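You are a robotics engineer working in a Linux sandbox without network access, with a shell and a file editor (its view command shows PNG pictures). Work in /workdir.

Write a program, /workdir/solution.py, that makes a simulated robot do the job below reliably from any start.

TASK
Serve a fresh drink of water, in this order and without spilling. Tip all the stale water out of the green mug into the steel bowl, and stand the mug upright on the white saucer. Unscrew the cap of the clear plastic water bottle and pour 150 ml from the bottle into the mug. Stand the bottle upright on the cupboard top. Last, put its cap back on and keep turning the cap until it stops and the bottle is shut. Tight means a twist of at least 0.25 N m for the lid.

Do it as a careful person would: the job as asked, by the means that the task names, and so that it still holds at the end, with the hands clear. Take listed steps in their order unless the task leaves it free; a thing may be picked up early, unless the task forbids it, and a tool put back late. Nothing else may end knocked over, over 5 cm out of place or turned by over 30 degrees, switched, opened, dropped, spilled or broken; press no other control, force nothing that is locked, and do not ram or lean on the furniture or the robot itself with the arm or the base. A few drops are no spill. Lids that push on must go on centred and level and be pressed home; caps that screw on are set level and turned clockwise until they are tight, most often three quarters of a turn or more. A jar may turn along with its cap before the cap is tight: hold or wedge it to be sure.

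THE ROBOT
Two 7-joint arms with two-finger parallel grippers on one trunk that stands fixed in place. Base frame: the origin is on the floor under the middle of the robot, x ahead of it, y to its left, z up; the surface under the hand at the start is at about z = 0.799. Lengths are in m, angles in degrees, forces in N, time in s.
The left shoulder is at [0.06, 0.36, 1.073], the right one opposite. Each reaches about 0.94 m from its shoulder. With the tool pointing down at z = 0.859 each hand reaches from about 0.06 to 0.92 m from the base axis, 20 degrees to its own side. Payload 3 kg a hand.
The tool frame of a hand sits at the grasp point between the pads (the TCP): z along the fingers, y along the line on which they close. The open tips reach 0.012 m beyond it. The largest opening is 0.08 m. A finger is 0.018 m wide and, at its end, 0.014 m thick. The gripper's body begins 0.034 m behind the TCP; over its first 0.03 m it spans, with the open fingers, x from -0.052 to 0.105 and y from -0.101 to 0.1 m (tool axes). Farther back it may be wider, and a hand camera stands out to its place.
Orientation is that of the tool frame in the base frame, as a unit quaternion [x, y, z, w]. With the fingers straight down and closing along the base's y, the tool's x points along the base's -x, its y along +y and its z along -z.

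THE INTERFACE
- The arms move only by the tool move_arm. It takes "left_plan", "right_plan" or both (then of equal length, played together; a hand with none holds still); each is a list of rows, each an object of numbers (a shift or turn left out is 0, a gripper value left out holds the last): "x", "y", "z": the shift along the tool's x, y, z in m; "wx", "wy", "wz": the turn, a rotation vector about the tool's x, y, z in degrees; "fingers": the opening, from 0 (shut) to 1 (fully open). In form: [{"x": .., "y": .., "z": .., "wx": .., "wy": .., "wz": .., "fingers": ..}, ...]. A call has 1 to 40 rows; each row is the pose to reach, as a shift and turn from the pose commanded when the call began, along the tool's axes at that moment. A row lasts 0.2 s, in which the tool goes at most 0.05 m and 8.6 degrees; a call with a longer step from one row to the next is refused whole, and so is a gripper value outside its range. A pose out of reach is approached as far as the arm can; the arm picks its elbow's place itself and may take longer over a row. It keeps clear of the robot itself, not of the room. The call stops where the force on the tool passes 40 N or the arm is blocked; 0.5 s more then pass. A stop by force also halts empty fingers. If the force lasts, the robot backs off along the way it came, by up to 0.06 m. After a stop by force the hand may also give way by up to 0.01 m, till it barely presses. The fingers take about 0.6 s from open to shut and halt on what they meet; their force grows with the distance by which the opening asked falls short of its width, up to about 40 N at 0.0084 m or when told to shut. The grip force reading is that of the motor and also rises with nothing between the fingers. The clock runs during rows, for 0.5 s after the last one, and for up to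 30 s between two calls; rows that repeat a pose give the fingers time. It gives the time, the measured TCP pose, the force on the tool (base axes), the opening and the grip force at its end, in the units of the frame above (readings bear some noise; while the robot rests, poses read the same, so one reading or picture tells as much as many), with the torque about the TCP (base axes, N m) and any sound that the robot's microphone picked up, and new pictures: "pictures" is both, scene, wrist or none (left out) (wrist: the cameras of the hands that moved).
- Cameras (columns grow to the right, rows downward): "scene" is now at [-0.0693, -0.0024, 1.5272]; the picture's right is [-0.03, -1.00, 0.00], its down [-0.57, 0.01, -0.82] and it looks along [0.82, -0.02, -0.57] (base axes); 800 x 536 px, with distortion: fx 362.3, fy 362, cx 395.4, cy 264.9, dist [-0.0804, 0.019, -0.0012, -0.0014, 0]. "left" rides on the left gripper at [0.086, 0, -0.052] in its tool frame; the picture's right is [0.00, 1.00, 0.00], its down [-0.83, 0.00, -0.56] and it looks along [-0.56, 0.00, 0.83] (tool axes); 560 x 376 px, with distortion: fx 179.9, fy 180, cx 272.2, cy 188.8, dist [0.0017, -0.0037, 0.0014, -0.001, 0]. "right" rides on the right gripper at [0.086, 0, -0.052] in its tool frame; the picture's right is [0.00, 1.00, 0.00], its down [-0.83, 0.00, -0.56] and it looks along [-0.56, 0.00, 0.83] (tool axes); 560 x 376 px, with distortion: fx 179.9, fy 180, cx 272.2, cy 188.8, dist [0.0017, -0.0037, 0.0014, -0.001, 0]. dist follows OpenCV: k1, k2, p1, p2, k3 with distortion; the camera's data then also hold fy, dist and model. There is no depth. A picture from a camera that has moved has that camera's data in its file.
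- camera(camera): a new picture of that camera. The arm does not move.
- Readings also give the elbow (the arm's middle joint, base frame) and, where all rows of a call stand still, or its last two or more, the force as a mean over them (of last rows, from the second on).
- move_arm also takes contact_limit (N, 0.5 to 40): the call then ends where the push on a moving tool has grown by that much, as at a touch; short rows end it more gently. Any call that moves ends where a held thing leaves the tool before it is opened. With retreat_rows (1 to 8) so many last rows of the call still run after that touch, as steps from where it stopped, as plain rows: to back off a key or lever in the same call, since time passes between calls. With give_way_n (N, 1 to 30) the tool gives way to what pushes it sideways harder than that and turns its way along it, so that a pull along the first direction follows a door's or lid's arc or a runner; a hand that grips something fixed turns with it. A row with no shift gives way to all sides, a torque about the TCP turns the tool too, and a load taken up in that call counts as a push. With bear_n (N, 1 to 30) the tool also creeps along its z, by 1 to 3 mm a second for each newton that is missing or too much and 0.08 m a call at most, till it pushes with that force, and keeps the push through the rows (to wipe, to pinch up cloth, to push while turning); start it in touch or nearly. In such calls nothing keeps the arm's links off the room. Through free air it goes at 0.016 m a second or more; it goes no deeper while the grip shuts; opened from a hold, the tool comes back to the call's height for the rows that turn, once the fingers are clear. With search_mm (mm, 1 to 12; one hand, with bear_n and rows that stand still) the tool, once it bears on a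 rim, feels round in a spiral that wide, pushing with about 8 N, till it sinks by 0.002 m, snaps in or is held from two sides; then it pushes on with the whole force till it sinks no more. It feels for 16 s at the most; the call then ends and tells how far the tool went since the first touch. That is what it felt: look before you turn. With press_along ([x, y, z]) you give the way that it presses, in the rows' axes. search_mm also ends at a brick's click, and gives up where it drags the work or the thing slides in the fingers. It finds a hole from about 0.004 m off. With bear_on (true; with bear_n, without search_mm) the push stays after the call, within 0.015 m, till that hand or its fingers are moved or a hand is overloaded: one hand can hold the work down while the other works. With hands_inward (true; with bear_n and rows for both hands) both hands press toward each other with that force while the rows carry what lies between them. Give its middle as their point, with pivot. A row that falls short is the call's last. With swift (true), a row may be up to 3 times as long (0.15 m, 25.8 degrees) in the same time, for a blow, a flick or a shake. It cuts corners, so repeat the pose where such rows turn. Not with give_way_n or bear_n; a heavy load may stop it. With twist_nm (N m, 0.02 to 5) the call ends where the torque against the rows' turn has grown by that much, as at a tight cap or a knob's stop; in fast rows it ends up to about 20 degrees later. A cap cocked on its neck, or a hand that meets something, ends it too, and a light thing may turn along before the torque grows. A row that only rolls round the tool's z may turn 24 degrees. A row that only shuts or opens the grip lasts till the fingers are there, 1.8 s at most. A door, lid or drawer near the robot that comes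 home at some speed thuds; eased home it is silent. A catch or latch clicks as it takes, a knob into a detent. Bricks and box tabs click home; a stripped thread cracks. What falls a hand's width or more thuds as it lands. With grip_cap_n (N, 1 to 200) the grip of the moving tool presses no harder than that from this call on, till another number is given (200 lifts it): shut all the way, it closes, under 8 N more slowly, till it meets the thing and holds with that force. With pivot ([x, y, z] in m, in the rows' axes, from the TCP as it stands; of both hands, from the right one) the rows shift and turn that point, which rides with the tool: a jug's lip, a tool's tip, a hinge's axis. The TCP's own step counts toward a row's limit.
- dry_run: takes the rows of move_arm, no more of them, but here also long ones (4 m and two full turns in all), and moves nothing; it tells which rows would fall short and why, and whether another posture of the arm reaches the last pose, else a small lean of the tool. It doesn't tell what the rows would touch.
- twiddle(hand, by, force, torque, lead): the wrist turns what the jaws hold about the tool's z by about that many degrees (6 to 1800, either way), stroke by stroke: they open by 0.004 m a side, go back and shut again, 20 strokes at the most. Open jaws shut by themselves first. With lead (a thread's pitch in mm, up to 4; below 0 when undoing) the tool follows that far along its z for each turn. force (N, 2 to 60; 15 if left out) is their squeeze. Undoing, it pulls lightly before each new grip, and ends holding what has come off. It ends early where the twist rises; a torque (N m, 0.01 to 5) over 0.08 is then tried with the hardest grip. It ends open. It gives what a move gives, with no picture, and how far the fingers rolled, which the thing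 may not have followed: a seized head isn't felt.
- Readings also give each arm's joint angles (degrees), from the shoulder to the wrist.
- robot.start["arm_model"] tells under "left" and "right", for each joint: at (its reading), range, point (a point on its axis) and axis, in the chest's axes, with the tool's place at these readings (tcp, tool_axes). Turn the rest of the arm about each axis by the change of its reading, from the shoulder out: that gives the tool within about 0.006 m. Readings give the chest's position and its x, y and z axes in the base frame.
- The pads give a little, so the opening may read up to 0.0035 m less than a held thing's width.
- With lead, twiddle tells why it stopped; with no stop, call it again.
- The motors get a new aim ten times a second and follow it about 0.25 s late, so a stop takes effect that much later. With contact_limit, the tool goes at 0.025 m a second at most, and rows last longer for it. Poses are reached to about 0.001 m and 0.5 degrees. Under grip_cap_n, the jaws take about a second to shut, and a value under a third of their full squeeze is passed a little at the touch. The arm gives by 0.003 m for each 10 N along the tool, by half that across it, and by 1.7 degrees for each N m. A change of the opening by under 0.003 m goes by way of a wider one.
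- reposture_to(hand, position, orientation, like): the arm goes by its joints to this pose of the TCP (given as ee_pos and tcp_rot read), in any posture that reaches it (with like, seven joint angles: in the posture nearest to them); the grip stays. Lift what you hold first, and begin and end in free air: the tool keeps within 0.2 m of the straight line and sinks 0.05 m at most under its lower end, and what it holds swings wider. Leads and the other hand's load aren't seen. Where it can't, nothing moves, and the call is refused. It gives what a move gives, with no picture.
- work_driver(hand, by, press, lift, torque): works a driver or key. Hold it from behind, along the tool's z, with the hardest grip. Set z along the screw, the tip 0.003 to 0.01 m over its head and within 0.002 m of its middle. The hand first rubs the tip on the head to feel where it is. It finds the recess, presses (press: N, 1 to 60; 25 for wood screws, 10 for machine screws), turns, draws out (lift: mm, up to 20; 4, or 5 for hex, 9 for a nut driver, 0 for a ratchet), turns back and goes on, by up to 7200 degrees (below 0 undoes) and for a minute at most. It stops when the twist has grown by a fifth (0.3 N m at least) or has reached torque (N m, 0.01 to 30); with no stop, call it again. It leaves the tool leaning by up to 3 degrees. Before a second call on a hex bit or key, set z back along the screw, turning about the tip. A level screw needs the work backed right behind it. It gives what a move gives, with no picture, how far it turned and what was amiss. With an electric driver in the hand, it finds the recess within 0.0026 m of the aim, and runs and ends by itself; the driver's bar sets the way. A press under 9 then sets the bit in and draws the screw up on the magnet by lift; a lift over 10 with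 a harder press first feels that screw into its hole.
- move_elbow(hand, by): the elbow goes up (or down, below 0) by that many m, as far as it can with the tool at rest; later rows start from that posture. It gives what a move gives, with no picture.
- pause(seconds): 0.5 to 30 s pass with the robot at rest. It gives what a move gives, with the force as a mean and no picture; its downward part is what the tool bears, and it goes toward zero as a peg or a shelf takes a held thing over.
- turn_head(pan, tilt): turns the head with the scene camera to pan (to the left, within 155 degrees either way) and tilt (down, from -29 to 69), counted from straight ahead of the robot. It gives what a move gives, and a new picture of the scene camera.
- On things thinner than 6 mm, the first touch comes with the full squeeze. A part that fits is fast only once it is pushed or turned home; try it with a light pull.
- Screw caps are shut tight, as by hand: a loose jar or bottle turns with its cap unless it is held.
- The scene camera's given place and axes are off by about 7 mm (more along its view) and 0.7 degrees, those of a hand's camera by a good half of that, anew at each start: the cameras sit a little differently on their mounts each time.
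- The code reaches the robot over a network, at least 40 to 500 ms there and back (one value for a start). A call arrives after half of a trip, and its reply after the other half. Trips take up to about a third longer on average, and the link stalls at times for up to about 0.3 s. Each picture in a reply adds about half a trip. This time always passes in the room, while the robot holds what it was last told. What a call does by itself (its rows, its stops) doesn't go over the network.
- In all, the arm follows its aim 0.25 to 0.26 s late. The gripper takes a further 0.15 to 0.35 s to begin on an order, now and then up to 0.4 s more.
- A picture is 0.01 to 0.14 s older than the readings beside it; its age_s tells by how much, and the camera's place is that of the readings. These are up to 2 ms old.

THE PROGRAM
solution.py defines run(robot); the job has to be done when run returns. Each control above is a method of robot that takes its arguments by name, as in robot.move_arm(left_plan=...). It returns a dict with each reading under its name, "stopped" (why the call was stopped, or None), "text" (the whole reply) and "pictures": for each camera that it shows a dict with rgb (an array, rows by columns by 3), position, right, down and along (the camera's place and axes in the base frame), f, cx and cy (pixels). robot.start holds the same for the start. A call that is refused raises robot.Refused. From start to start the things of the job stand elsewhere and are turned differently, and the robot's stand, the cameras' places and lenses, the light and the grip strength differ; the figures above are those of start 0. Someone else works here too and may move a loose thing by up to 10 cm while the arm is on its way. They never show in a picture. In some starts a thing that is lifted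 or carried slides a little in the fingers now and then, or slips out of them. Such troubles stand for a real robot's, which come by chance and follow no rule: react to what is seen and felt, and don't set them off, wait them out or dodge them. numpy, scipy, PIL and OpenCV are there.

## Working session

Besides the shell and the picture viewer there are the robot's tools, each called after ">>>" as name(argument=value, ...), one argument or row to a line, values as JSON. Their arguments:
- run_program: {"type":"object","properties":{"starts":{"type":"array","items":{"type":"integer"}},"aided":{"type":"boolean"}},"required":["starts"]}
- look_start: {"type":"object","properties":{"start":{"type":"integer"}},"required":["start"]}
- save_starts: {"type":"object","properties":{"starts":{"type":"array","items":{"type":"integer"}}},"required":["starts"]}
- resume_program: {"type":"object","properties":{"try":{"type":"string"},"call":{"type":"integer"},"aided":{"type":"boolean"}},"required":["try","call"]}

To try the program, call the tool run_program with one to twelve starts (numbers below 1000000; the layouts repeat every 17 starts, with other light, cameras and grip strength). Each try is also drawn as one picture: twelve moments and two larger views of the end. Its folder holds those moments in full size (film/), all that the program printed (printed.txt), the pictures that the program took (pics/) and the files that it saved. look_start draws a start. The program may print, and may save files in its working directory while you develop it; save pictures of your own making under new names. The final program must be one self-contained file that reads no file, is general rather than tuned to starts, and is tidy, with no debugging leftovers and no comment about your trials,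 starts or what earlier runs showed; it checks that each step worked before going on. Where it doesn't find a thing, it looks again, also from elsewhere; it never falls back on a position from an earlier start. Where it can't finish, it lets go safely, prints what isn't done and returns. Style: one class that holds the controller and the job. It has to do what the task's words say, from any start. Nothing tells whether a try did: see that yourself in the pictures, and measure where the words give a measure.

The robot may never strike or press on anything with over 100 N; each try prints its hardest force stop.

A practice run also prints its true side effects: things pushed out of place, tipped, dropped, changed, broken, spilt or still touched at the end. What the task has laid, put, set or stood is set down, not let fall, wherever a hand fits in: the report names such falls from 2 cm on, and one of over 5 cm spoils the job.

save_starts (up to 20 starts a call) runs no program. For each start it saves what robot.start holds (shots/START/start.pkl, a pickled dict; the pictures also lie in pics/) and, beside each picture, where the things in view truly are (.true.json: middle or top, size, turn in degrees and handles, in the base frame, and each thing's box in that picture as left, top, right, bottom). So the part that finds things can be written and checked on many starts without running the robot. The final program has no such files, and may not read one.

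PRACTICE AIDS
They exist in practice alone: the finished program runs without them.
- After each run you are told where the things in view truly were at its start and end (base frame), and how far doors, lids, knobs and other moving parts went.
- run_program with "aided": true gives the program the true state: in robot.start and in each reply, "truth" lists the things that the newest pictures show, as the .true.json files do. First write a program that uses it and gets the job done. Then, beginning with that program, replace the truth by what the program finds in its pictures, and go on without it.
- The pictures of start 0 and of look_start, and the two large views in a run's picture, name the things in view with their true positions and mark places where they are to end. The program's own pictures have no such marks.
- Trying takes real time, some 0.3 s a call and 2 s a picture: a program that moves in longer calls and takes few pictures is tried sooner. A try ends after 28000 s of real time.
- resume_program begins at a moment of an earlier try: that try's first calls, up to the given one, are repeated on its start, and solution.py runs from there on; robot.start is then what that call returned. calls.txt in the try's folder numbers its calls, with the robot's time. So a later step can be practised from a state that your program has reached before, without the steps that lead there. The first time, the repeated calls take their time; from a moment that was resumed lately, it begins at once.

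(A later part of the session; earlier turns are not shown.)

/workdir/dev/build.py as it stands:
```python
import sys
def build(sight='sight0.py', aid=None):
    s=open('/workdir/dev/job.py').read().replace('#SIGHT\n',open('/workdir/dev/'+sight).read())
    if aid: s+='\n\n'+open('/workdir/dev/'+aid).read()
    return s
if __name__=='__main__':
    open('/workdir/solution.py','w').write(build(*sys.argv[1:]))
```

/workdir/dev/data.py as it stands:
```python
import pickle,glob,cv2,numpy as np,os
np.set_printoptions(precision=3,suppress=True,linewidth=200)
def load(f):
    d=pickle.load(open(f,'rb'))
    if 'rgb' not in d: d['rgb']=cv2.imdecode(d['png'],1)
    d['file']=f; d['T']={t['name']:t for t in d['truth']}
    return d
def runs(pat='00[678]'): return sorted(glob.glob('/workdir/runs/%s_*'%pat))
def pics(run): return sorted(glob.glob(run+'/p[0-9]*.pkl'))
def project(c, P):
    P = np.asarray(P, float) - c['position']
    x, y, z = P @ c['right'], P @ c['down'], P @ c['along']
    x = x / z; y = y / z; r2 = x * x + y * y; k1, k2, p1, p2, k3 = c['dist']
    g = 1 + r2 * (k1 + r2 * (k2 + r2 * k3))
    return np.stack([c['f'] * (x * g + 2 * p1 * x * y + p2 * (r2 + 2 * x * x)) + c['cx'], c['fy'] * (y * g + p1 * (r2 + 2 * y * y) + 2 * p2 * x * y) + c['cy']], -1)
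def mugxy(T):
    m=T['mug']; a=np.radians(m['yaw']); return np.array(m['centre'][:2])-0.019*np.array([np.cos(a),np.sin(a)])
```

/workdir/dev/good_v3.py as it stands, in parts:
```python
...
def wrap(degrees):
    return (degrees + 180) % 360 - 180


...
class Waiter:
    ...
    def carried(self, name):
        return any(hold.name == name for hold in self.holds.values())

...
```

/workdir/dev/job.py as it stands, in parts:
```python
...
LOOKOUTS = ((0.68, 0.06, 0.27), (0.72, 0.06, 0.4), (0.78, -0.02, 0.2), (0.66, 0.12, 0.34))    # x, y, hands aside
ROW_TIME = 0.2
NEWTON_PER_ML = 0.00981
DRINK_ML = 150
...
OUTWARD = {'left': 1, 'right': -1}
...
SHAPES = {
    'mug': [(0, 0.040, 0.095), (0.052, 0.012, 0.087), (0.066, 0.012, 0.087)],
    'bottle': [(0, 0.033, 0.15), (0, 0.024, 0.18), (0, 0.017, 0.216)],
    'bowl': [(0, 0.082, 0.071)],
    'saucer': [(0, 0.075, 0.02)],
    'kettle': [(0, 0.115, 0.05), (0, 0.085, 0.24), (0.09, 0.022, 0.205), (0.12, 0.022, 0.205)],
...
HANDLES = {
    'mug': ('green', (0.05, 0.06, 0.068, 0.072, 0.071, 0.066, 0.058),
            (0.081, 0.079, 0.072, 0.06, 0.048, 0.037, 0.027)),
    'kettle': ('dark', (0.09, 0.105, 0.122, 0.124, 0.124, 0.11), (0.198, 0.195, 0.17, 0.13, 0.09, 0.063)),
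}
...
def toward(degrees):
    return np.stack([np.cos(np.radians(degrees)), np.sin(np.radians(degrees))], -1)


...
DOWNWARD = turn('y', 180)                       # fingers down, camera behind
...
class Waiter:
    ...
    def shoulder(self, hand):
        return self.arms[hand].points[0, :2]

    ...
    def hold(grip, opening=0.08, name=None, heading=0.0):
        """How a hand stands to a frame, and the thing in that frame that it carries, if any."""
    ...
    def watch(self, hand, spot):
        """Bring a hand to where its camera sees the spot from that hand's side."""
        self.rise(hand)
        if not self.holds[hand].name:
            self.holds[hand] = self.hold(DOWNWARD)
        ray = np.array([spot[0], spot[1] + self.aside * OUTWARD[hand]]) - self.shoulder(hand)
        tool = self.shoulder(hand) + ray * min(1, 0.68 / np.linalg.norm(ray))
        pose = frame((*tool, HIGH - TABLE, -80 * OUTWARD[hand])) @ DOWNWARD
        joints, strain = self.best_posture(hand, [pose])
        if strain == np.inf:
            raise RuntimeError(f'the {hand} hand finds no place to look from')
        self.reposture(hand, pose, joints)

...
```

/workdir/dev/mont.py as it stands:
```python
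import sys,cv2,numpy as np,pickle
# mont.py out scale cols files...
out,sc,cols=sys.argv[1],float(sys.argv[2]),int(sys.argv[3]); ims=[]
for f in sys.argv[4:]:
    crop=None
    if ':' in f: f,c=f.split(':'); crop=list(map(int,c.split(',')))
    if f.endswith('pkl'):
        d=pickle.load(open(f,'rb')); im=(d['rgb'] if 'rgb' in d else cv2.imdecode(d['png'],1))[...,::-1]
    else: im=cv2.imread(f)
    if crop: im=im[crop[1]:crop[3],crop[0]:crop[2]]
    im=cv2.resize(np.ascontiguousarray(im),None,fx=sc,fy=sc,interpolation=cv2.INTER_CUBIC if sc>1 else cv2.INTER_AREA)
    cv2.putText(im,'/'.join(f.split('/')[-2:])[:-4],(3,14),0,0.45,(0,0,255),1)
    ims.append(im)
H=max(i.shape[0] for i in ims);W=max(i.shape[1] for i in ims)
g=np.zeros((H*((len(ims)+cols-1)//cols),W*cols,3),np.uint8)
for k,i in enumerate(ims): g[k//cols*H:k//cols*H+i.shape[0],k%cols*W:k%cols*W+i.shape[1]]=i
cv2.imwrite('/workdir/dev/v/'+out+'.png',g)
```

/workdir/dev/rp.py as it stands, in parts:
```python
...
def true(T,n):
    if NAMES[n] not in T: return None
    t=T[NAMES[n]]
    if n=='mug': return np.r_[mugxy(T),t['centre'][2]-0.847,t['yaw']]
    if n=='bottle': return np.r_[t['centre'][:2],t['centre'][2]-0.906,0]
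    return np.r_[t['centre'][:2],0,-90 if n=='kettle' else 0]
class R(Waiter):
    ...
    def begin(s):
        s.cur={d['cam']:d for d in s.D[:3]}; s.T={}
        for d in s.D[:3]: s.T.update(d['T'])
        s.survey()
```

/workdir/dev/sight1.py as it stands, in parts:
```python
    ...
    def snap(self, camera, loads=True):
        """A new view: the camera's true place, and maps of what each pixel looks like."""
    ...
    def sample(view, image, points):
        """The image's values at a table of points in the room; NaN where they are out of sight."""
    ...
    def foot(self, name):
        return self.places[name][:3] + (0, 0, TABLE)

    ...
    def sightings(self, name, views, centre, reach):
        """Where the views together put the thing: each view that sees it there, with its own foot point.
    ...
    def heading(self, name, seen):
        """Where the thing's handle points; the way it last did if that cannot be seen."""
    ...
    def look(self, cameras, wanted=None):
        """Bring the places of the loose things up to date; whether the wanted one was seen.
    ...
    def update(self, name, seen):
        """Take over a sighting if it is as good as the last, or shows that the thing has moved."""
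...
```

View /workdir/runs/020_start92/film.png

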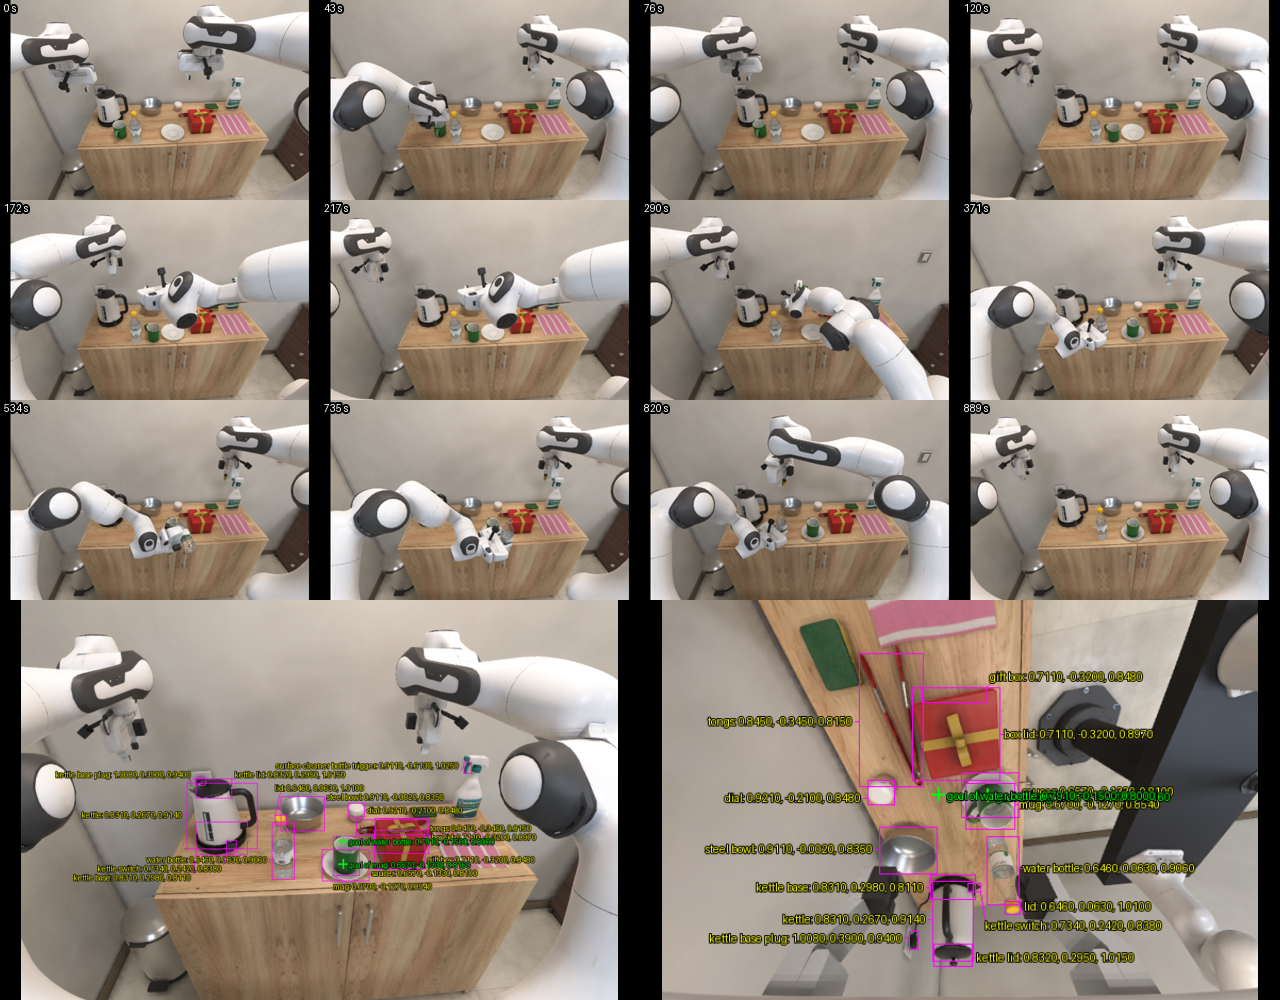

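```bash
cd /workdir; sed -n 1,130p runs/020_start92/calls.txt | awk '{printf "%s:%s:%s ", $1,$2,substr($4,1,4)}'; echo; ls runs/020_start92/pics | grep png | tr '\n' ' '; echo; cat dev/sight1.py
```

```text
1:1.1:paus 2:3.8:repo 3:6.6:repo 4:6.7:came 5:7.5:came 6:8.3:came 7:25.4:repo 8:25.5:came 9:29.0:move 10:29.1:came 11:32.1:move 12:32.2:came 13:33.1:move 14:35.8:move 15:37.2:move 16:37.3:came 17:39.6:move 18:39.7:came 19:40.8:paus 20:42.7:repo 21:44.8:move 22:47.6:move 23:48.4:move 24:49.6:move 25:51.3:move 26:54.9:move 27:58.1:repo 28:58.2:came 29:58.4:came 30:58.6:came 31:76.2:repo 32:76.3:came 33:79.8:move 34:79.9:came 35:83.0:move 36:83.1:came 37:84.1:move 38:87.3:move 39:88.5:move 40:88.6:came 41:90.8:move 42:90.9:came 43:92.6:paus 44:100.2:move 45:106.8:move 46:109.6:move 47:110.4:move 48:111.6:move 49:113.2:move 50:113.3:came 51:117.8:move 52:119.9:repo 53:127.3:repo 54:127.4:came 55:131.7:move 56:131.8:came 57:137.4:move 58:137.5:came 59:138.5:move 60:140.9:move 61:141.0:came 62:142.3:paus 63:143.1:move 64:144.7:move 65:149.1:move 66:153.3:repo 67:155.1:repo 68:155.2:came 69:155.4:came 70:155.6:came 71:172.3:repo 72:172.5:came 73:176.0:move 74:176.1:came 75:181.6:move 76:181.7:came 77:182.7:move 78:185.1:move 79:185.2:came 80:186.6:paus 81:187.4:move 82:189.0:move 83:193.5:move 84:197.7:repo 85:200.1:repo 86:200.2:came 87:200.4:came 88:200.6:came 89:216.9:repo 90:217.0:came 91:220.6:move 92:220.7:came 93:226.2:move 94:226.3:came 95:227.3:move 96:229.7:move 97:229.8:came 98:231.1:paus 99:231.9:move 100:233.5:move 101:238.0:move 102:242.2:repo 103:244.3:repo 104:244.4:came 105:244.6:came 106:244.8:came 107:258.8:repo 108:258.9:came 109:262.4:move 110:262.5:came 111:268.1:move 112:268.2:came 113:269.2:move 114:271.6:move 115:271.7:came 116:273.6:move 117:273.7:came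 118:275.2:move 119:275.4:came 120:277.1:paus 121:277.2:came 122:283.4:move 123:283.5:came 124:283.8:came 125:286.9:move 126:289.5:move 127:292.2:move 128:294.8:move 129:296.9:paus 130:299.0:paus 
000_left.png 000_right.png 000_scene.png 005_left.png 006_right.png 007_scene.png 010_left.png 012_left.png 015_left.png 020_left.png 022_left.png 035_left.png 036_right.png 037_scene.png 040_left.png 042_left.png 045_left.png 050_left.png 052_left.png 063_left.png 069_right.png 071_right.png 074_right.png 077_right.png 086_left.png 087_right.png 088_scene.png 091_right.png 093_right.png 096_right.png 099_right.png 107_left.png 108_right.png 109_scene.png 112_right.png 114_right.png 116_right.png 120_right.png 128_left.png 129_right.png 130_scene.png 133_right.png 135_right.png 137_right.png 140_right.png 143_right.png 145_right.png 147_left.png 149_left.png 150_right.png 164_left.png 165_right.png 171_left.png 172_right.png 177_left.png 179_left.png 182_left.png 186_left.png 188_left.png 203_right.png 210_right.png 213_right.png 214_left.png 216_left.png 245_left.png 247_right.png 248_left.png 251_right.png 252_left.png 361_left.png 375_right.png 399_left.png 400_right.png 401_scene.png 
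    # ----------------------------------------------------------------- sight

    def snap(self, camera, loads=True):
        """A new view: the camera's true place, and maps of what each pixel looks like."""
        picture = self.call('camera', camera=camera)['pictures'][camera]
        rgb = picture['rgb'].astype(np.float32) + 2
        view = SimpleNamespace(camera=camera, lens=picture, position=np.array(picture['position']),
                               axes=np.array([picture['right'], picture['down'], picture['along']]),
                               clear=np.full(rgb.shape[:2], np.inf, np.float32))
        if camera not in self.mounts:
            self.mounts[camera] = self.mount_error(view) if camera in OTHER else np.zeros(3)
        view.position += self.mounts[camera] @ view.axes
        view.clear = self.free_sight(view, loads)
        if camera not in self.woods:
            top = (0.8, 0.03, TABLE) + lattice((0.15, 0.28, 0), 0.01)[:, :, 0]
            self.woods[camera] = np.nanmedian(self.sample(view, rgb, top), (0, 1))
        red, light, blue = np.moveaxis(rgb / self.woods[camera] * np.float32([1.17, 1, 0.8]), -1, 0)
        red, blue = np.log(red / light), np.log(blue / light)
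        tint = (-red - 0.6 * blue) * ramp(red, 0.15, 0.03)
        green = ramp(tint, 0.1, 0.45)
        plain = ramp(red - blue, 0.3, 0.1) * (1 - green)
        view.maps = dict(green=green, plain=plain, mug=green - plain, ink=ramp(tint, 0.05, 0.25),
                         red=ramp(red + blue, 0.5, 0.8),
                         dark=ramp(light, 0.65, 0.35) * plain, wood=ramp(np.hypot(red - 0.16, blue + 0.24), 0.2, 0.1),
                         yellow=ramp(np.minimum(red, 0) - blue, 0.15, 0.7))
        return view

    def free_sight(self, view, loads):
        """How far the camera sees at every fourth pixel before the robot, or a load, is in the way."""
        centres, radii = (np.concatenate(parts) for parts in zip(*(self.body(hand, loads) for hand in OTHER)))
        centres = (centres - view.position) @ view.axes.T
        lens = view.lens
        rows, columns = np.mgrid[:lens['rgb'].shape[0]:4, :lens['rgb'].shape[1]:4]
        rays = np.dstack([(columns - lens['cx']) / lens['f'], (rows - lens['cy']) / lens['fy'], np.ones(rows.shape)])
        rays /= np.linalg.norm(rays, axis=-1, keepdims=True)
        along, tangents = rays @ centres.T, (centres ** 2).sum(1) - radii ** 2
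        hit = (along > 0) & (along ** 2 > tangents) & (tangents > 0)
        return (np.where(hit, along, np.inf).min(-1) * rays[..., 2]).astype(np.float32)

    @staticmethod
    def sample(view, image, points):
        """The image's values at a table of points in the room; NaN where they are out of sight."""
        x, y, z = np.moveaxis(((points - view.position) @ view.axes.T).astype(np.float32), -1, 0)
        z = np.maximum(z, 0.001)
        x, y, lens = x / z, y / z, view.lens
        k1, k2, p1, p2 = map(float, lens['dist'][:4])
        square = np.minimum(x * x + y * y, 4)
        radial = 1 + square * (k1 + square * k2)
        columns = float(lens['cx']) + float(lens['f']) * (x * radial + 2 * p1 * x * y + p2 * (square + 2 * x * x))
        rows = float(lens['cy']) + float(lens['fy']) * (y * radial + 2 * p2 * x * y + p1 * (square + 2 * y * y))
        values = cv2.remap(image, columns, rows, cv2.INTER_LINEAR)
        values[cv2.remap(view.clear, columns / 4, rows / 4, cv2.INTER_NEAREST) < z] = np.nan
        return values

    def mount_error(self, view):
        """How far a hand's camera sits from its given place, by where it sees the open pads."""
        def rate(offsets, step):
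            shades = []
            for way in (max(step, 0.0007), -max(step, 0.0007)):
                across = points + way * inward
                seen = np.c_[np.vstack([across, across * (-1, 1)]), np.full(2 * len(across), PAD_DEPTH)]
                shades.append(self.sample(view, shade, view.position + (seen - offsets[:, None]) @ view.axes))
            return np.sqrt(np.maximum(shades[0] - shades[1], 0)).mean(1)

        edges = np.roll(PAD, -1, 0) - PAD
        points = np.vstack([PAD + share * edges for share in np.linspace(0.15, 0.85, 6)])
        inward = np.tile(edges[:, ::-1] * (-1, 1) / np.linalg.norm(edges, axis=1)[:, None], (6, 1))
        shade = -np.log(view.lens['rgb'].mean(2, dtype=np.float32) + 10)
        return climb(rate, np.zeros(3), (0.015,) * 3, 0.0015)

    @staticmethod
    def outline(mark, gap):
        """A material, and pairs of points round an upright axis: one on that material, one just off it.

        A row holds the pair's angle from the side that faces the camera (degrees, plus a
        share of the angle to the silhouette), then the radius and height of either point.
        """
        ring = range(0, 360, 10)
        if mark in RIMS:
            material, radius, height = RIMS[mark]
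            return material, [(angle, 0, radius - gap, height, radius + gap, height) for angle in ring]
        if mark == 'mug':
            rim = [(angle, 0, 0.0383 + gap, 0.0955, 0.0383 - gap, 0.0955) for angle in ring]
            sides = [(0, side, 0.039 - gap, height, 0.039 + gap, height)
                     for side in (-1, 1) for height in np.linspace(0.015, 0.085, 9)]
            foot = [(0, share, 0.038 - gap, 0.002 + gap, 0.038 + gap, 0.002 - gap)
                    for share in np.linspace(-0.7, 0.7, 10)]
            return 'mug', rim + sides + foot
        if mark in ('label', 'label top'):
            edges = [(0.111, 1), (0.111, -1)] + [(0.063, -1)] * (mark == 'label')
            return 'ink', [(0, share, 0.0315, height, 0.0315, height + way * (gap + 0.002))
                           for share in np.linspace(-0.8, 0.8, 13) for height, way in edges]
        if mark == 'neck':
            return 'yellow', [(angle, 0, 0.0145, 0.197, 0.0145 + way * (gap + 0.002), 0.197)
                              for angle in ring for way in (-1, 1)]
        inner, outer = 0.0155 - gap, 0.0155 + gap
        top = [(180, share, inner, 0.2155 - gap / 2, outer, 0.2155 + gap / 2) for share in np.linspace(-0.9, 0.9, 9)]
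        sides = [(0, side, inner, height, outer, height) for side in (-1, 1) for height in (0.204, 0.208, 0.212)]
        skirt = [(0, share, inner, 0.205, outer, 0.194 - gap) for share in np.linspace(-0.6, 0.6, 5)]
        return 'yellow', top + sides + skirt

    def mark(self, view, name):
        """The part of a thing by which this view finds it."""
        if name != 'bottle':
            return name
        return 'label' if view.position[2] < TABLE + 0.22 else 'neck' if self.cap == 'off' else 'cap'

    def contrasts(self, view, mark, feet, step):
        """For each foot point, the contrast along the outline of a thing that stands there."""
        rays = view.position - feet
        pixel = np.linalg.norm(rays.mean(0) - (0, 0, 0.1)) / view.lens['f']
        material, rows = self.outline(mark, max(step, 1.5 * pixel))
        rows, image = np.array(rows), view.maps[material]
        if mark in THIN:
            image = maximum_filter(image, 1 + 2 * min(int(0.5 * step / pixel + 0.3), 5))
        distances = np.maximum(np.hypot(rays[:, :1], rays[:, 1:2]), 0.001)
        silhouettes = np.degrees(np.arccos(np.minimum(rows[:, 2::2].mean(1) / distances, 1)))
        ways = toward(bearing(rays)[:, None] + rows[:, 0] + rows[:, 1] * silhouettes)
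        on, off = (self.sample(view, image, feet[:, None] + np.dstack([ways * radius[:, None], height + 0 * distances]))
                   for radius, height in (rows[:, 2:4].T, rows[:, 4:].T))
        return on - off

    def fits(self, view, mark, feet, step):
        contrasts = self.contrasts(view, mark, feet, step)
        return np.nansum(contrasts, 1) / np.maximum(np.isfinite(contrasts).sum(1), contrasts.shape[1] / 2)

    def in_sight(self, view, name):
        """Whether the view, from above, shows the place where the thing was last."""
        shown = np.isfinite(self.contrasts(view, self.mark(view, name), self.foot(name)[None], 0))
        return shown.mean() > 0.6 and view.position[2] > TABLE + 0.22

    def foot(self, name):
        return self.places[name][:3] + (0, 0, TABLE)

    def refine(self, view, mark, foot, reach, margin=0.0):
        """The foot point within reach at which the mark fits best; None if it fits nowhere by that margin."""
        first_step = 0.001 if mark in THIN else 0.002
        foot = climb(lambda feet, step: self.fits(view, mark, feet, step), foot, reach, first_step)
        return foot if self.fits(view, mark, foot[None], 0.001)[0] > LEAST_FIT[mark] + margin else None

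    @staticmethod
    def blur(view, point):
        """By how much this view may misplace what it sees at a point."""
        return 0.012 if view.camera == 'scene' else 0.007 * np.linalg.norm(point - view.position)

    def sightings(self, name, views, centre, reach):
        """Where the views together put the thing: each view that sees it there, with its own foot point.

        The best place of a coarse search has to fit better than the centre, once both are refined.
        """
        def near(point):
            seen = [(view, self.refine(view, self.mark(view, name), point,
                                       (0.006 + 2 * self.blur(view, point)) * np.array([1, 1, 0]))) for view in views]
            return [(view, foot) for view, foot in seen if foot is not None]

        def support(seen):
            return sum(self.fits(view, self.mark(view, name), foot[None], 0.001)[0] for view, foot in seen)

        feet = centre + lattice((*reach, 0), 0.005)[:, :, 0]
        votes = 0.15 * np.exp(-np.linalg.norm(feet - centre, axis=-1) / 0.03)
        for view in views:
            fits = self.fits(view, self.mark(view, name), feet.reshape(-1, 3), 0.005).reshape(votes.shape)
            cells = 1 + 2 * round(self.blur(view, centre) / 0.005)
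            votes += 0.1 * fits + maximum_filter(np.maximum(fits, 0), cells)
        return max(near(feet.reshape(-1, 3)[votes.argmax()]), near(centre), key=support)

    def fuse(self, name, seen):
        """The x and y that suit all sightings, and their covariance."""
        sureness, total = np.zeros((2, 2)), np.zeros(2)
        for view, foot in seen:
            point = foot + (0, 0, np.mean(self.outline(self.mark(view, name), 0)[1], 0)[3])
            ray = (point - view.position) / np.linalg.norm(point - view.position)
            weight = (np.eye(2) - 0.95 * np.outer(ray[:2], ray[:2])) / self.blur(view, point) ** 2
            sureness, total = sureness + weight, total + weight @ foot[:2]
        return np.linalg.solve(sureness, total), np.linalg.inv(sureness)

    def heading(self, name, seen):
        """Where the thing's handle points; the way it last did if that cannot be seen."""
        material, radii, heights = HANDLES[name]
        _, radius, height = max(SHAPES[name], key=lambda part: part[1] * part[2])
        headings = np.arange(-180, 180, 3.0)
        handles = np.dstack([toward(headings)[:, None] * np.array(radii)[:, None], np.tile(heights, (120, 1))])
        votes = np.cos(np.radians(headings - self.places[name][3])) * (name in self.doubts)
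        for view, foot in seen:
            rays = foot + handles - view.position
            rays /= np.linalg.norm(rays, axis=-1, keepdims=True)
            lines = handles + np.arange(-0.24, 0.24, 0.008)[:, None, None, None] * rays
            on_body = (np.linalg.norm(lines[..., :2], axis=-1) < radius + 0.005) \
                & (np.abs(lines[..., 2] - height / 2) < height / 2 + 0.006)
            shown = self.sample(view, view.maps[material], foot + handles) - 0.1
            votes = votes + np.nansum(shown * ~on_body.any(0), 1)
        return headings[gaussian_filter1d(votes, 1.5, mode='wrap').argmax()]

    def look(self, cameras, wanted=None):
        """Bring the places of the loose things up to date; whether the wanted one was seen.

        What is missing or seems moved is looked for with all cameras, and counts as moved if two agree.
        """
        def in_place():
            return seen and np.linalg.norm(self.fuse(name, seen)[0] - self.places[name][:2]) < 0.02

        views, found = [self.snap(camera) for camera in cameras], False
        for name in LOOSE:
            if self.carried(name) or not (name == wanted or any(self.in_sight(view, name) for view in views)):
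                continue
            seen = self.sightings(name, views, self.foot(name), (0.12, 0.12))
            if not in_place():
                views += [self.snap(camera) for camera in CAMERAS if all(view.camera != camera for view in views)]
                seen = self.sightings(name, views, self.foot(name), (0.12, 0.12))
            if in_place() or len(seen) > 1:
                self.update(name, seen)
                found |= name == wanted
        return found

    def update(self, name, seen):
        """Take over a sighting if it is as good as the last, or shows that the thing has moved."""
        spot, doubt = self.fuse(name, seen)
        place, before = self.places[name], self.doubts.get(name, np.eye(2))
        change = spot - place[:2]
        if np.trace(doubt) < 1.3 * np.trace(before) or change @ np.linalg.solve(doubt + before, change) > 12:
            heading = self.heading(name, seen) if name in HANDLES else place[3]
            self.places[name], self.doubts[name] = np.r_[spot, place[2], heading], doubt

    def seat(self, hand, guess, reach, margin=0.0):
        """Where that hand's camera sees its load, counted from where the hold has it; or None."""
        hold, view = self.holds[hand], self.snap(hand, loads=False)
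        inward = hold.grip @ np.linalg.inv(self.pose(hand))
        view.position, view.axes = inward[:3, :3] @ view.position + inward[:3, 3], view.axes @ inward[:3, :3].T
        return self.refine(view, 'mug' if hold.name == 'mug' else 'label top', guess, reach, margin)

    def bottle_top(self):
        """The held bottle's x and y by the right hand's view of its cap or neck; or None."""
        view = self.snap('right', loads=False)
        foot = self.refine(view, self.mark(view, 'bottle'), self.foot('bottle'), (0.008, 0.008, 0))
        return None if foot is None else foot[:2]

    def find_fixtures(self, views):
        """Find the cupboard top's edges, with the wall behind it, and the box that stands there."""
        points = (0.8, -0.1, TABLE) + lattice((0.36, 0.5, 0), 0.004)[:, :, 0]
        wood = np.hstack([self.sample(view, view.maps['wood'], points) for view in views if view.camera in OTHER])
        slope = gaussian_filter1d(np.nansum(wood, 1) / np.maximum(np.isfinite(wood).sum(1), 1), 1.5, order=1)
        near, far = points[slope.argmax(), 0, 0], points[slope.argmin(), 0, 0]
        if far - near < 0.3:
            raise RuntimeError('the cupboard top is not to be seen')
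        self.front = near + 0.026
        self.fixtures = [((near + far) / 2, 0, (far - near) / 2 - 0.008, 0.8, 0, TABLE),
                         (far + 0.51, 0, 0.5, 2, 0, 3), (0, 0, 0, 0, 0.15, 1.6)]
        wrapped = np.array([self.sample(view, view.maps['red'] + view.maps['yellow'], points + (0, 0, 0.09))
                            for view in views])
        box = (wrapped > 0.4).any(0) & ~(wrapped < 0.4).any(0)
        for rows, columns in find_objects(label(binary_opening(binary_closing(box, iterations=3), iterations=6))[0]):
            corners = points[rows, columns, :2].reshape(-1, 2)[[0, -1]]
            self.fixtures += [(*corners.mean(0), *(corners[1] - corners[0]) / 2, 0, TABLE + 0.1),
                              (*corners.mean(0), 0, 0, 0.045, TABLE + 0.125)]

    def is_bare(self, spots, name):
        """Which spots have nothing unknown lying where that thing would stand."""
        disc = SHAPES[name][0][1] * np.c_[RING, np.zeros(10)]
        points = np.c_[spots, np.full(len(spots), TABLE)][:, None] + np.vstack([disc, disc / 2])
        wood = [self.sample(view, view.maps['wood'], points) for view in self.overview.views]
        known = self.gap(points[:, :, None], 0.03, self.overview.blocks[1:]) < 0
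        return ((np.array(wood) > 0.3).any(0) | known).mean(1) > 0.75

    def survey(self):
        """Find everything on the cupboard top."""
        views, self.doubts = [self.snap(camera) for camera in CAMERAS], {}
        for name in SHAPES:
            if name == 'bottle' and self.cap == 'off':
                continue
            seen = self.sightings(name, views, np.array([0.8, 0.08, TABLE]), (0.28, 0.45))
            if len(seen) < 2:
                raise RuntimeError(f'the {name} is not to be seen')
            self.places[name] = np.zeros(4)
            self.update(name, seen)
        self.places['mug'][2] = WELL * self.mug_is_on_saucer()
        self.find_fixtures(views)
        self.overview = SimpleNamespace(views=views, blocks=self.blocks())
```

```bash
cd /workdir/dev; P=../runs/020_start92/pics; python3 mont.py s92 1.0 2 $P/074_right.png $P/077_right.png $P/096_right.png $P/099_right.png $P/137_right.png $P/140_right.png; cat $P/077_right.json; cat rp.py | head -40; cat t13.py | head -60
```

```text
{"position": [0.5724, -0.0237, 0.9586], "right": [0.2776, -0.9607, -0.0007], "down": [-0.5812, -0.1673, -0.7964], "along": [0.7649, 0.2215, -0.6047], "f": 179.9, "cx": 272.2, "cy": 188.8, "fy": 180.0, "dist": [0.0017, -0.0037, 0.0014, -0.001, 0], "model": "radial", "age_s": 0.029}# replay of logged pictures through the real perception
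from data import *
from build import build
from types import SimpleNamespace
import sys,time
G={}; exec(compile(build('sight1.py'),'job','exec'),G); globals().update({k:v for k,v in G.items() if not k.startswith('__')})
NAMES={'mug':'mug','saucer':'saucer','bowl':'steel bowl','bottle':'water bottle','kettle':'kettle base'}
def true(T,n):
    if NAMES[n] not in T: return None
    t=T[NAMES[n]]
    if n=='mug': return np.r_[mugxy(T),t['centre'][2]-0.847,t['yaw']]
    if n=='bottle': return np.r_[t['centre'][:2],t['centre'][2]-0.906,0]
    return np.r_[t['centre'][:2],0,-90 if n=='kettle' else 0]
class R(Waiter):
    def __init__(s,run):
        super().__init__(SimpleNamespace(start=pickle.load(open(run+'/start.pkl','rb')))); s.D=[load(f) for f in pics(run)]; s.cur={}
    def watch(s,*a): pass
    def call(s,c,camera): 
        d=s.cur[camera]; s.readings.update(d['read']); return dict(pictures={camera:d})
    def view(s,d): s.cur[d['cam']]=d; return s.snap(d['cam'])
    def begin(s):
        s.cur={d['cam']:d for d in s.D[:3]}; s.T={}
        for d in s.D[:3]: s.T.update(d['T'])
        s.survey()
import rp
from rp import *
import glob,collections
G2={}; exec(compile(open('good_v2.py').read(),'old','exec'),G2)
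rng=np.random.default_rng(1); C=collections.Counter()
for run in sorted(glob.glob('/workdir/runs/%s'%sys.argv[1])):
    W=R(run); W.begin()
    for d in W.D[3:]:
        if d['cam']=='scene' or not any(w in('look','aim') for w in d['where']): continue
        W.holds={k:SimpleNamespace(**v) for k,v in d['holds'].items()}; W.cur[d['cam']]=d; W.readings.update(d['read']); W.places={k:v.copy() for k,v in d['places'].items()}
        W.cap='off' if W.carried('cap') else 'tight'; v=W.snap(d['cam'])
        for n in LOOSE:
            t=true(d['T'],n)
            if t is None or W.carried(n) or not (W.in_sight(v,n) or np.linalg.norm(W.pose(d['cam'])[:2,3]-t[:2])<.08): continue
            for kind,r in (('still',0),('moved',rng.uniform(.02,.1))):
                c=W.foot(n)+np.r_[r*toward(rng.uniform(0,360)),0]
                for tag,f in (('old',G2['Waiter'].sightings),('new',Waiter.sightings)):
                    s=f(W,n,[v],c,(.12,.12))
                    res='none' if not s else 'ok' if np.linalg.norm(s[0][1][:2]-t[:2])<.012 else 'stale' if np.linalg.norm(s[0][1][:2]-c[:2])<.02 else 'wrong'
                    C[kind,tag,res]+=1
                    if res=='stale': print(run[-2:],d['where'],n,kind,tag,'%.3f'%r,flush=True)
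print(sorted(C.items()))
```

View /workdir/dev/v/s92.png

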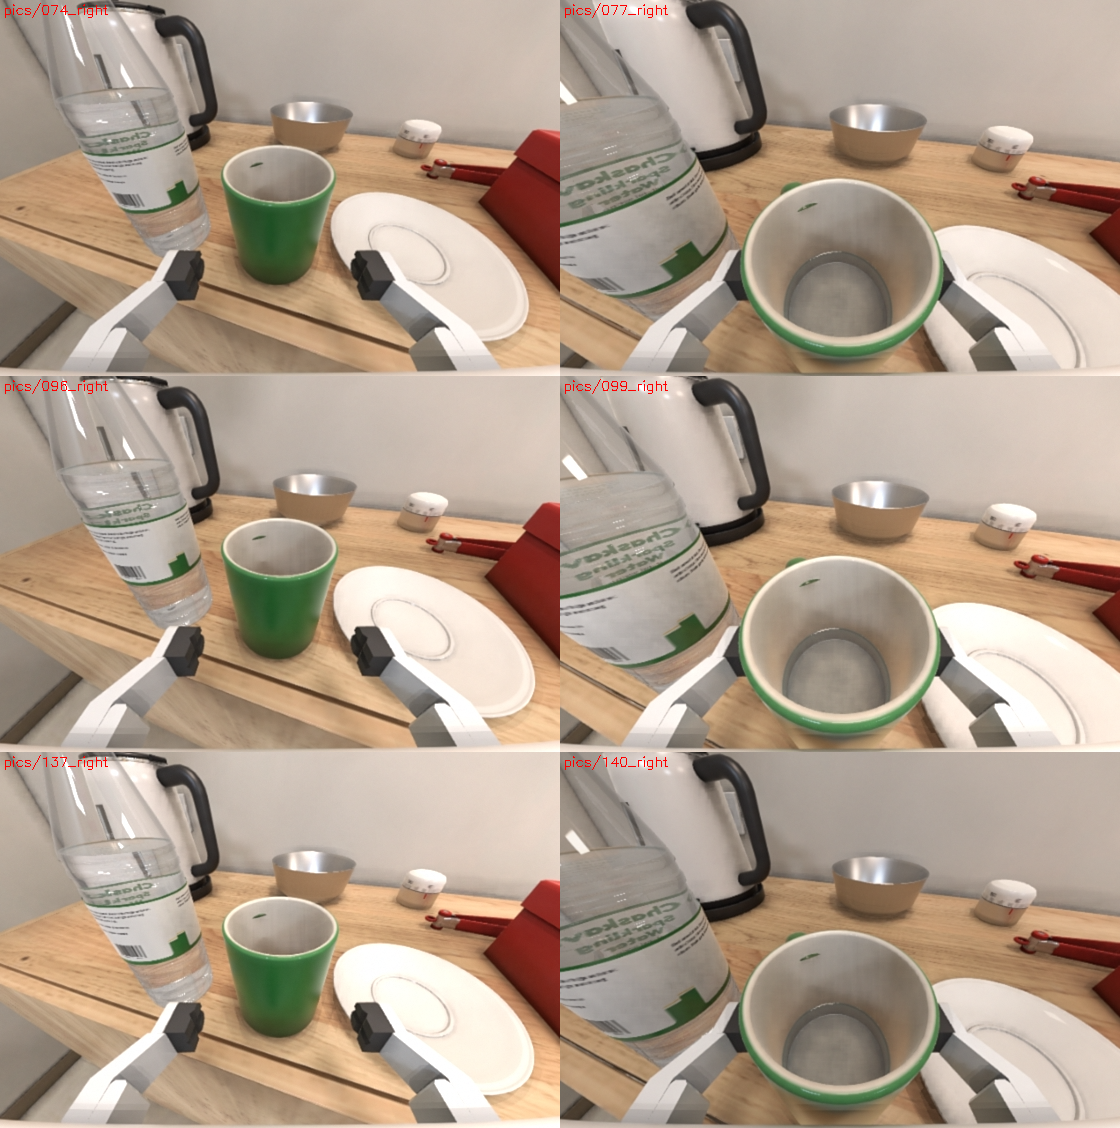

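```bash
cd /workdir/dev; cat > t14.py <<'EOF'
import sys,json,pickle,cv2,numpy as np
from build import build
from types import SimpleNamespace
G={}; exec(compile(build('sight1.py'),'job','exec'),G); globals().update({k:v for k,v in G.items() if not k.startswith('__')})
import glob
start=pickle.load(open(sorted(glob.glob('/workdir/runs/014_*/start.pkl'))[0],'rb'))
class R(Waiter):
    def call(s,c,camera): return dict(pictures={camera:s.cur})
    def free_sight(s,view,loads): return np.full((200,200),np.inf,np.float32)
    def view(s,f):
        d=json.load(open(f[:-4]+'.json')); d['rgb']=cv2.imread(f)[...,::-1].copy(); s.cur=d
        return s.snap(f[:-4].split('_')[-1])
if __name__=='__main__':
    W=R(SimpleNamespace(start=start)); P='/workdir/runs/020_start92/pics/'
    W.view(P+'006_right.png')
    for n in (69,71,74,77,91,93,96,99,112,114,116,120,133,135,137,140):
        v=W.view(P+'%03d_right.png'%n); W.places['mug']=np.array([.65,0,0,45.]); W.doubts={'mug':np.eye(2)}
        seen=W.sightings('mug',[v],W.foot('mug'),(.12,.12))
        print(n,[f.round(4) for _,f in seen],seen and W.heading('mug',seen))
EOF
OMP_NUM_THREADS=1 python3 t14.py
```

```text
69 [array([ 0.6252, -0.008 ,  0.8   ])] 48.0
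71 [array([ 0.6258, -0.0078,  0.8   ])] 48.0
74 [array([ 0.6258, -0.0082,  0.8   ])] 45.0
77 [array([ 0.5708, -0.0202,  0.8   ])] 54.0
91 [array([ 0.6228, -0.0082,  0.8   ])] 45.0
93 [array([ 0.6245, -0.0075,  0.8   ])] 45.0
96 [array([ 0.6248, -0.0082,  0.8   ])] 45.0
99 [array([ 0.6242, -0.0082,  0.8   ])] 102.0
112 [array([ 0.6225, -0.0075,  0.8   ])] 45.0
114 [array([ 0.6245, -0.0078,  0.8   ])] 45.0
116 [array([ 0.6248, -0.008 ,  0.8   ])] 45.0
120 [array([ 0.6245, -0.0085,  0.8   ])] 102.0
133 [array([ 0.6232, -0.0078,  0.8   ])] 45.0
135 [array([ 0.625 , -0.0078,  0.8   ])] 45.0
137 [array([ 0.6242, -0.0085,  0.8   ])] 45.0
140 [array([ 0.6242, -0.0085,  0.8   ])] 45.0
```

```bash
cd /workdir/dev; sed -i 's/np.array(\[.65,0,0,45.\])/np.array([.6255,-.008,0,45.])/' t14.py; OMP_NUM_THREADS=1 python3 t14.py | sed -n '4p;8p;12p'; P=../runs/016_start80/pics; python3 mont.py s80 0.8 3 $P/195_left.png $P/197_right.png $P/199_scene.png:120,60,680,436 $P/200_left.png $P/202_right.png $P/204_scene.png:120,60,680,436 $P/284_right.png $P/287_right.png $P/203_left.png
```

```text
77 [array([ 0.6262, -0.0085,  0.8   ])] 105.0
99 [array([ 0.6242, -0.0082,  0.8   ])] 102.0
120 [array([ 0.6245, -0.0085,  0.8   ])] 102.0
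```

View /workdir/dev/v/s80.png

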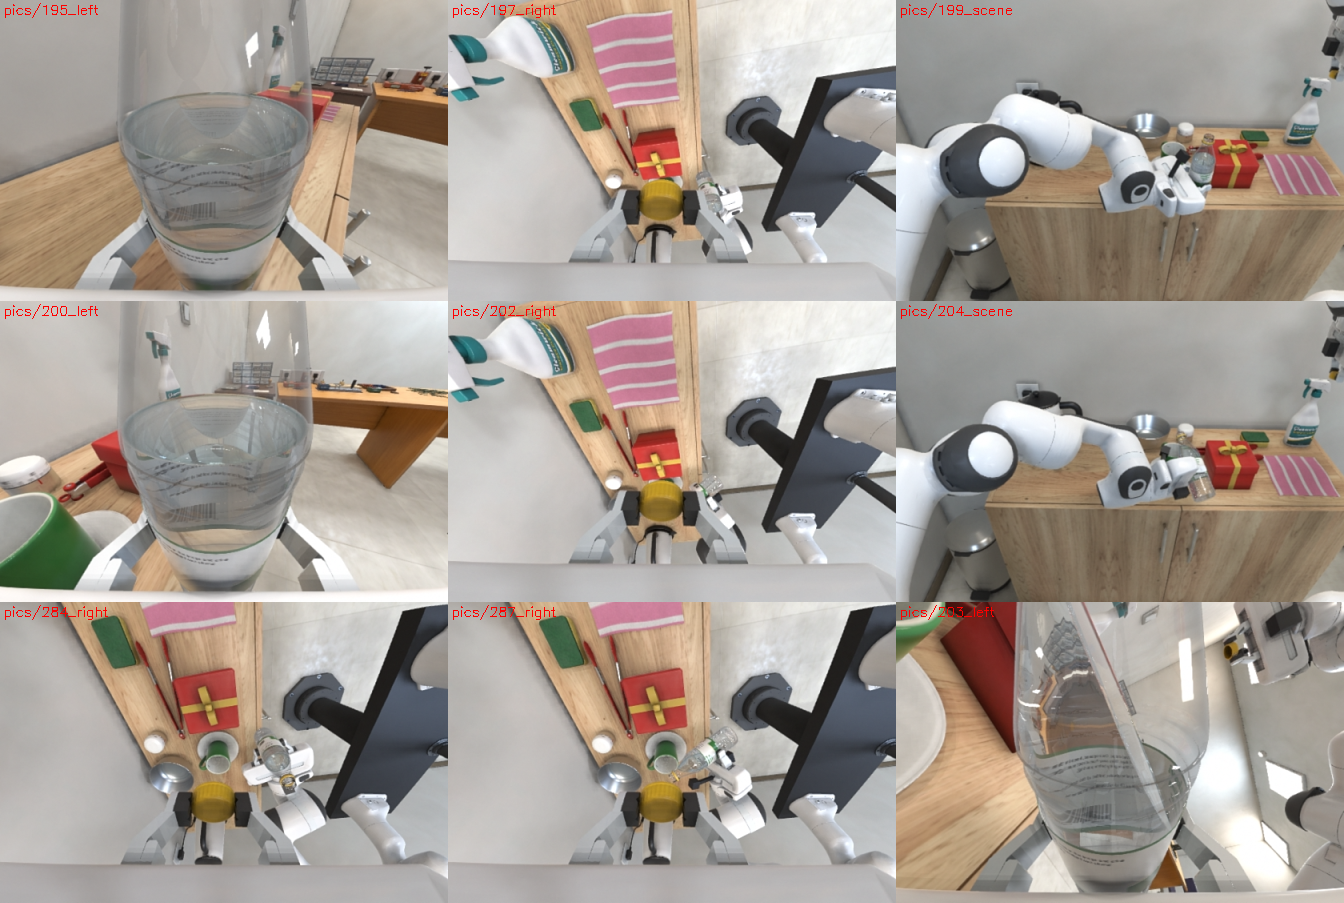

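```bash
cd /workdir/dev; python3 - <<'EOF'
s=open('sight1.py').read()
old=s[s.index("    def heading(self, name, seen):"):s.index("    def look(self")]
new='''    @staticmethod
    def pierces(lines, name, foot):
        """Which lines of sight pass through the body of a thing that stands there."""
        _, radius, height = max(SHAPES[name], key=lambda part: part[1] * part[2])
        inside = np.linalg.norm(lines[..., :2] - foot[:2], axis=-1) < radius + 0.005
        return (inside & (np.abs(lines[..., 2] - foot[2] - height / 2) < height / 2 + 0.006)).any(0)

    def heading(self, name, seen):
        """Where the thing's handle points; the way it last did if that cannot be seen.

        Its own body and the bottle's green print look like a handle, so they do not count.
        """
        material, radii, heights = HANDLES[name]
        headings = np.arange(-180, 180, 3.0)
        handles = np.dstack([toward(headings)[:, None] * np.array(radii)[:, None], np.tile(heights, (120, 1))])
        votes = np.cos(np.radians(headings - self.places[name][3])) * (name in self.doubts)
        for view, foot in seen:
            rays = foot + handles - view.position
            rays /= np.linalg.norm(rays, axis=-1, keepdims=True)
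            lines = foot + handles + np.arange(-0.24, 0.24, 0.008)[:, None, None, None] * rays
            covered = self.pierces(lines, name, foot)
            if 'bottle' in self.doubts:
                covered |= self.pierces(lines, 'bottle', self.foot('bottle'))
            shown = self.sample(view, view.maps[material], foot + handles) - 0.1
            votes = votes + np.nansum(shown * ~covered, 1)
        return headings[gaussian_filter1d(votes, 1.5, mode='wrap').argmax()]

'''
open('sight1.py','w').write(s.replace(old,new))
s=open('job.py').read()
old='''        if not self.holds[hand].name:
            self.holds[hand] = self.hold(DOWNWARD)
        ray = np.array([spot[0], spot[1] + self.aside * OUTWARD[hand]]) - self.shoulder(hand)
'''
new='''        if not self.holds[hand].name:
            self.holds[hand] = self.hold(DOWNWARD)
        aside = min(self.aside, PAST_CAP) if self.holds[hand].name else self.aside
        ray = np.array([spot[0], spot[1] + aside * OUTWARD[hand]]) - self.shoulder(hand)
'''
assert old in s
s=s.replace(old,new)
s=s.replace("ROW_TIME = 0.2\n","PAST_CAP = 0.27             # from farther aside, the cap in a hand hides what it watches\nROW_TIME = 0.2\n")
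open('job.py','w').write(s)
EOF
cat t1.py; cat data.py; ls ../runs | cut -c1-3 | uniq -c; cat all.sh
```

```text
from rp import *
for run in runs(sys.argv[1]):
    W=R(run); t=time.time()
    try: W.begin()
    except RuntimeError as e: print(run,e); continue
    o=run[-7:]+' %.1fs'%(time.time()-t)
    for n in SHAPES:
        e=W.places[n]-true(W.T,n); o+=' %s %3.0f %3.0f'%(n[:3],*e[:2]*1000)+(' a%3.0f'%wrap(e[3]) if n in HANDLES else '')
    x,y=W.T['cupboard top']['top'][:2]
    o+=' front %.0f wall %.0f'%((W.front-x+.21)*1000,(W.fixtures[1][0]-0.5-x-.21)*1000)
    for f in W.fixtures[3::2]: o+=' box %.0f %.0f %.0f %.0f'%tuple(1000*(np.array(f[:4])-(x-.08,y-.17,0,0)))
    sp=np.array(list(itertools.product(W.front + np.arange(0.04, 0.2, 0.012),np.arange(-0.2, 0.4, 0.012))))
    print(o,'bare %.2f'%W.is_bare(sp,'mug').mean())
import pickle,glob,cv2,numpy as np,os
np.set_printoptions(precision=3,suppress=True,linewidth=200)
def load(f):
    d=pickle.load(open(f,'rb'))
    if 'rgb' not in d: d['rgb']=cv2.imdecode(d['png'],1)
    d['file']=f; d['T']={t['name']:t for t in d['truth']}
    return d
def runs(pat='00[678]'): return sorted(glob.glob('/workdir/runs/%s_*'%pat))
def pics(run): return sorted(glob.glob(run+'/p[0-9]*.pkl'))
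def project(c, P):
    P = np.asarray(P, float) - c['position']
    x, y, z = P @ c['right'], P @ c['down'], P @ c['along']
    x = x / z; y = y / z; r2 = x * x + y * y; k1, k2, p1, p2, k3 = c['dist']
    g = 1 + r2 * (k1 + r2 * (k2 + r2 * k3))
    return np.stack([c['f'] * (x * g + 2 * p1 * x * y + p2 * (r2 + 2 * x * x)) + c['cx'], c['fy'] * (y * g + p1 * (r2 + 2 * y * y) + 2 * p2 * x * y) + c['cy']], -1)
def mugxy(T):
    m=T['mug']; a=np.radians(m['yaw']); return np.array(m['centre'][:2])-0.019*np.array([np.cos(a),np.sin(a)])
      1 002
      3 003
      1 004
      1 005
      1 006
      6 007
     12 008
      6 009
     11 010
      1 011
      1 012
      1 013
     11 014
     12 015
     12 016
      1 017
      1 018
      1 019
     12 020
# all.sh mode from to
export OMP_NUM_THREADS=1
(python3 fake.py $1 $(seq $2 2 $3) > /tmp/a.txt 2>&1 & python3 fake.py $1 $(seq $(($2+1)) 2 $3) > /tmp/b.txt 2>&1; wait; cat /tmp/a.txt /tmp/b.txt)
```

```bash
cd /workdir/dev; export OMP_NUM_THREADS=1; sed -i "s/W.doubts={'mug':np.eye(2)}/W.places['bottle']=np.array([.615,.096,0,0]); W.doubts={'mug':np.eye(2),'bottle':np.eye(2)}/" t14.py; python3 t14.py | awk '{printf "%s:%s ",$1,$NF}'; echo
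cat > t15.py <<'EOF'
from rp import *
import glob,collections
G2={}; exec(compile(open('good_v3.py').read(),'old','exec'),G2)
C=collections.Counter()
for run in sorted(glob.glob('/workdir/runs/%s'%sys.argv[1])):
    W=R(run)
    try: W.begin()
    except Exception as e: print(run,e); continue
    for d in W.D[3:]:
        if d['cam']=='scene' or not any(w in('look','aim') for w in d['where']) or 'places' not in d: continue
        W.holds={k:SimpleNamespace(**v) for k,v in d['holds'].items()}; W.cur[d['cam']]=d; W.readings.update(d['read']); W.places={k:v.copy() for k,v in d['places'].items()}
        t=true(d['T'],'mug')
        if t is None or W.carried('mug'): continue
        W.cap='off' if W.carried('cap') else 'tight'; v=W.snap(d['cam'])
        s=W.sightings('mug',[v],W.foot('mug'),(.02,.02))
        if not s: continue
        a,b=wrap(G2['Waiter'].heading(W,'mug',s)-t[3]),wrap(W.heading('mug',s)-t[3])
        C['old',abs(a)>15]+=1; C['new',abs(b)>15]+=1
        if abs(a-b)>5 or abs(b)>15: print(run[-7:],d['file'][-14:],d['where'],'prior %.0f old %.0f new %.0f'%(wrap(W.places['mug'][3]-t[3]),a,b),flush=True)
print(sorted(C.items()))
EOF
timeout 560 python3 t15.py '014_*'
```

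```text
69:48.0 71:48.0 74:45.0 77:45.0 91:45.0 93:45.0 96:45.0 99:45.0 112:45.0 114:45.0 116:45.0 120:45.0 133:45.0 135:45.0 137:45.0 140:45.0 
start51 /p072_left.pkl ['take', 'aim', 'look'] prior -1 old 47 new 47
start52 /p073_left.pkl ['take', 'aim', 'look'] prior -1 old 77 new 77
start52 /p102_left.pkl ['take', 'aim', 'look'] prior -1 old 77 new 77
start52 p131_right.pkl ['<module>', 'fill_mug', 'look'] prior -1 old -25 new -25
start52 p162_right.pkl ['carry_to', 'undisturbed', 'look'] prior -1 old 20 new 20
start52 p165_right.pkl ['fill_mug', 'undisturbed', 'look'] prior -1 old 20 new 20
start56 /p076_left.pkl ['take', 'aim', 'look'] prior 0 old -48 new 30
start58 /p078_left.pkl ['take', 'aim', 'look'] prior 0 old -48 new 0
[(('new', np.False_), 174), (('new', np.True_), 7), (('old', np.False_), 173), (('old', np.True_), 8)]
```

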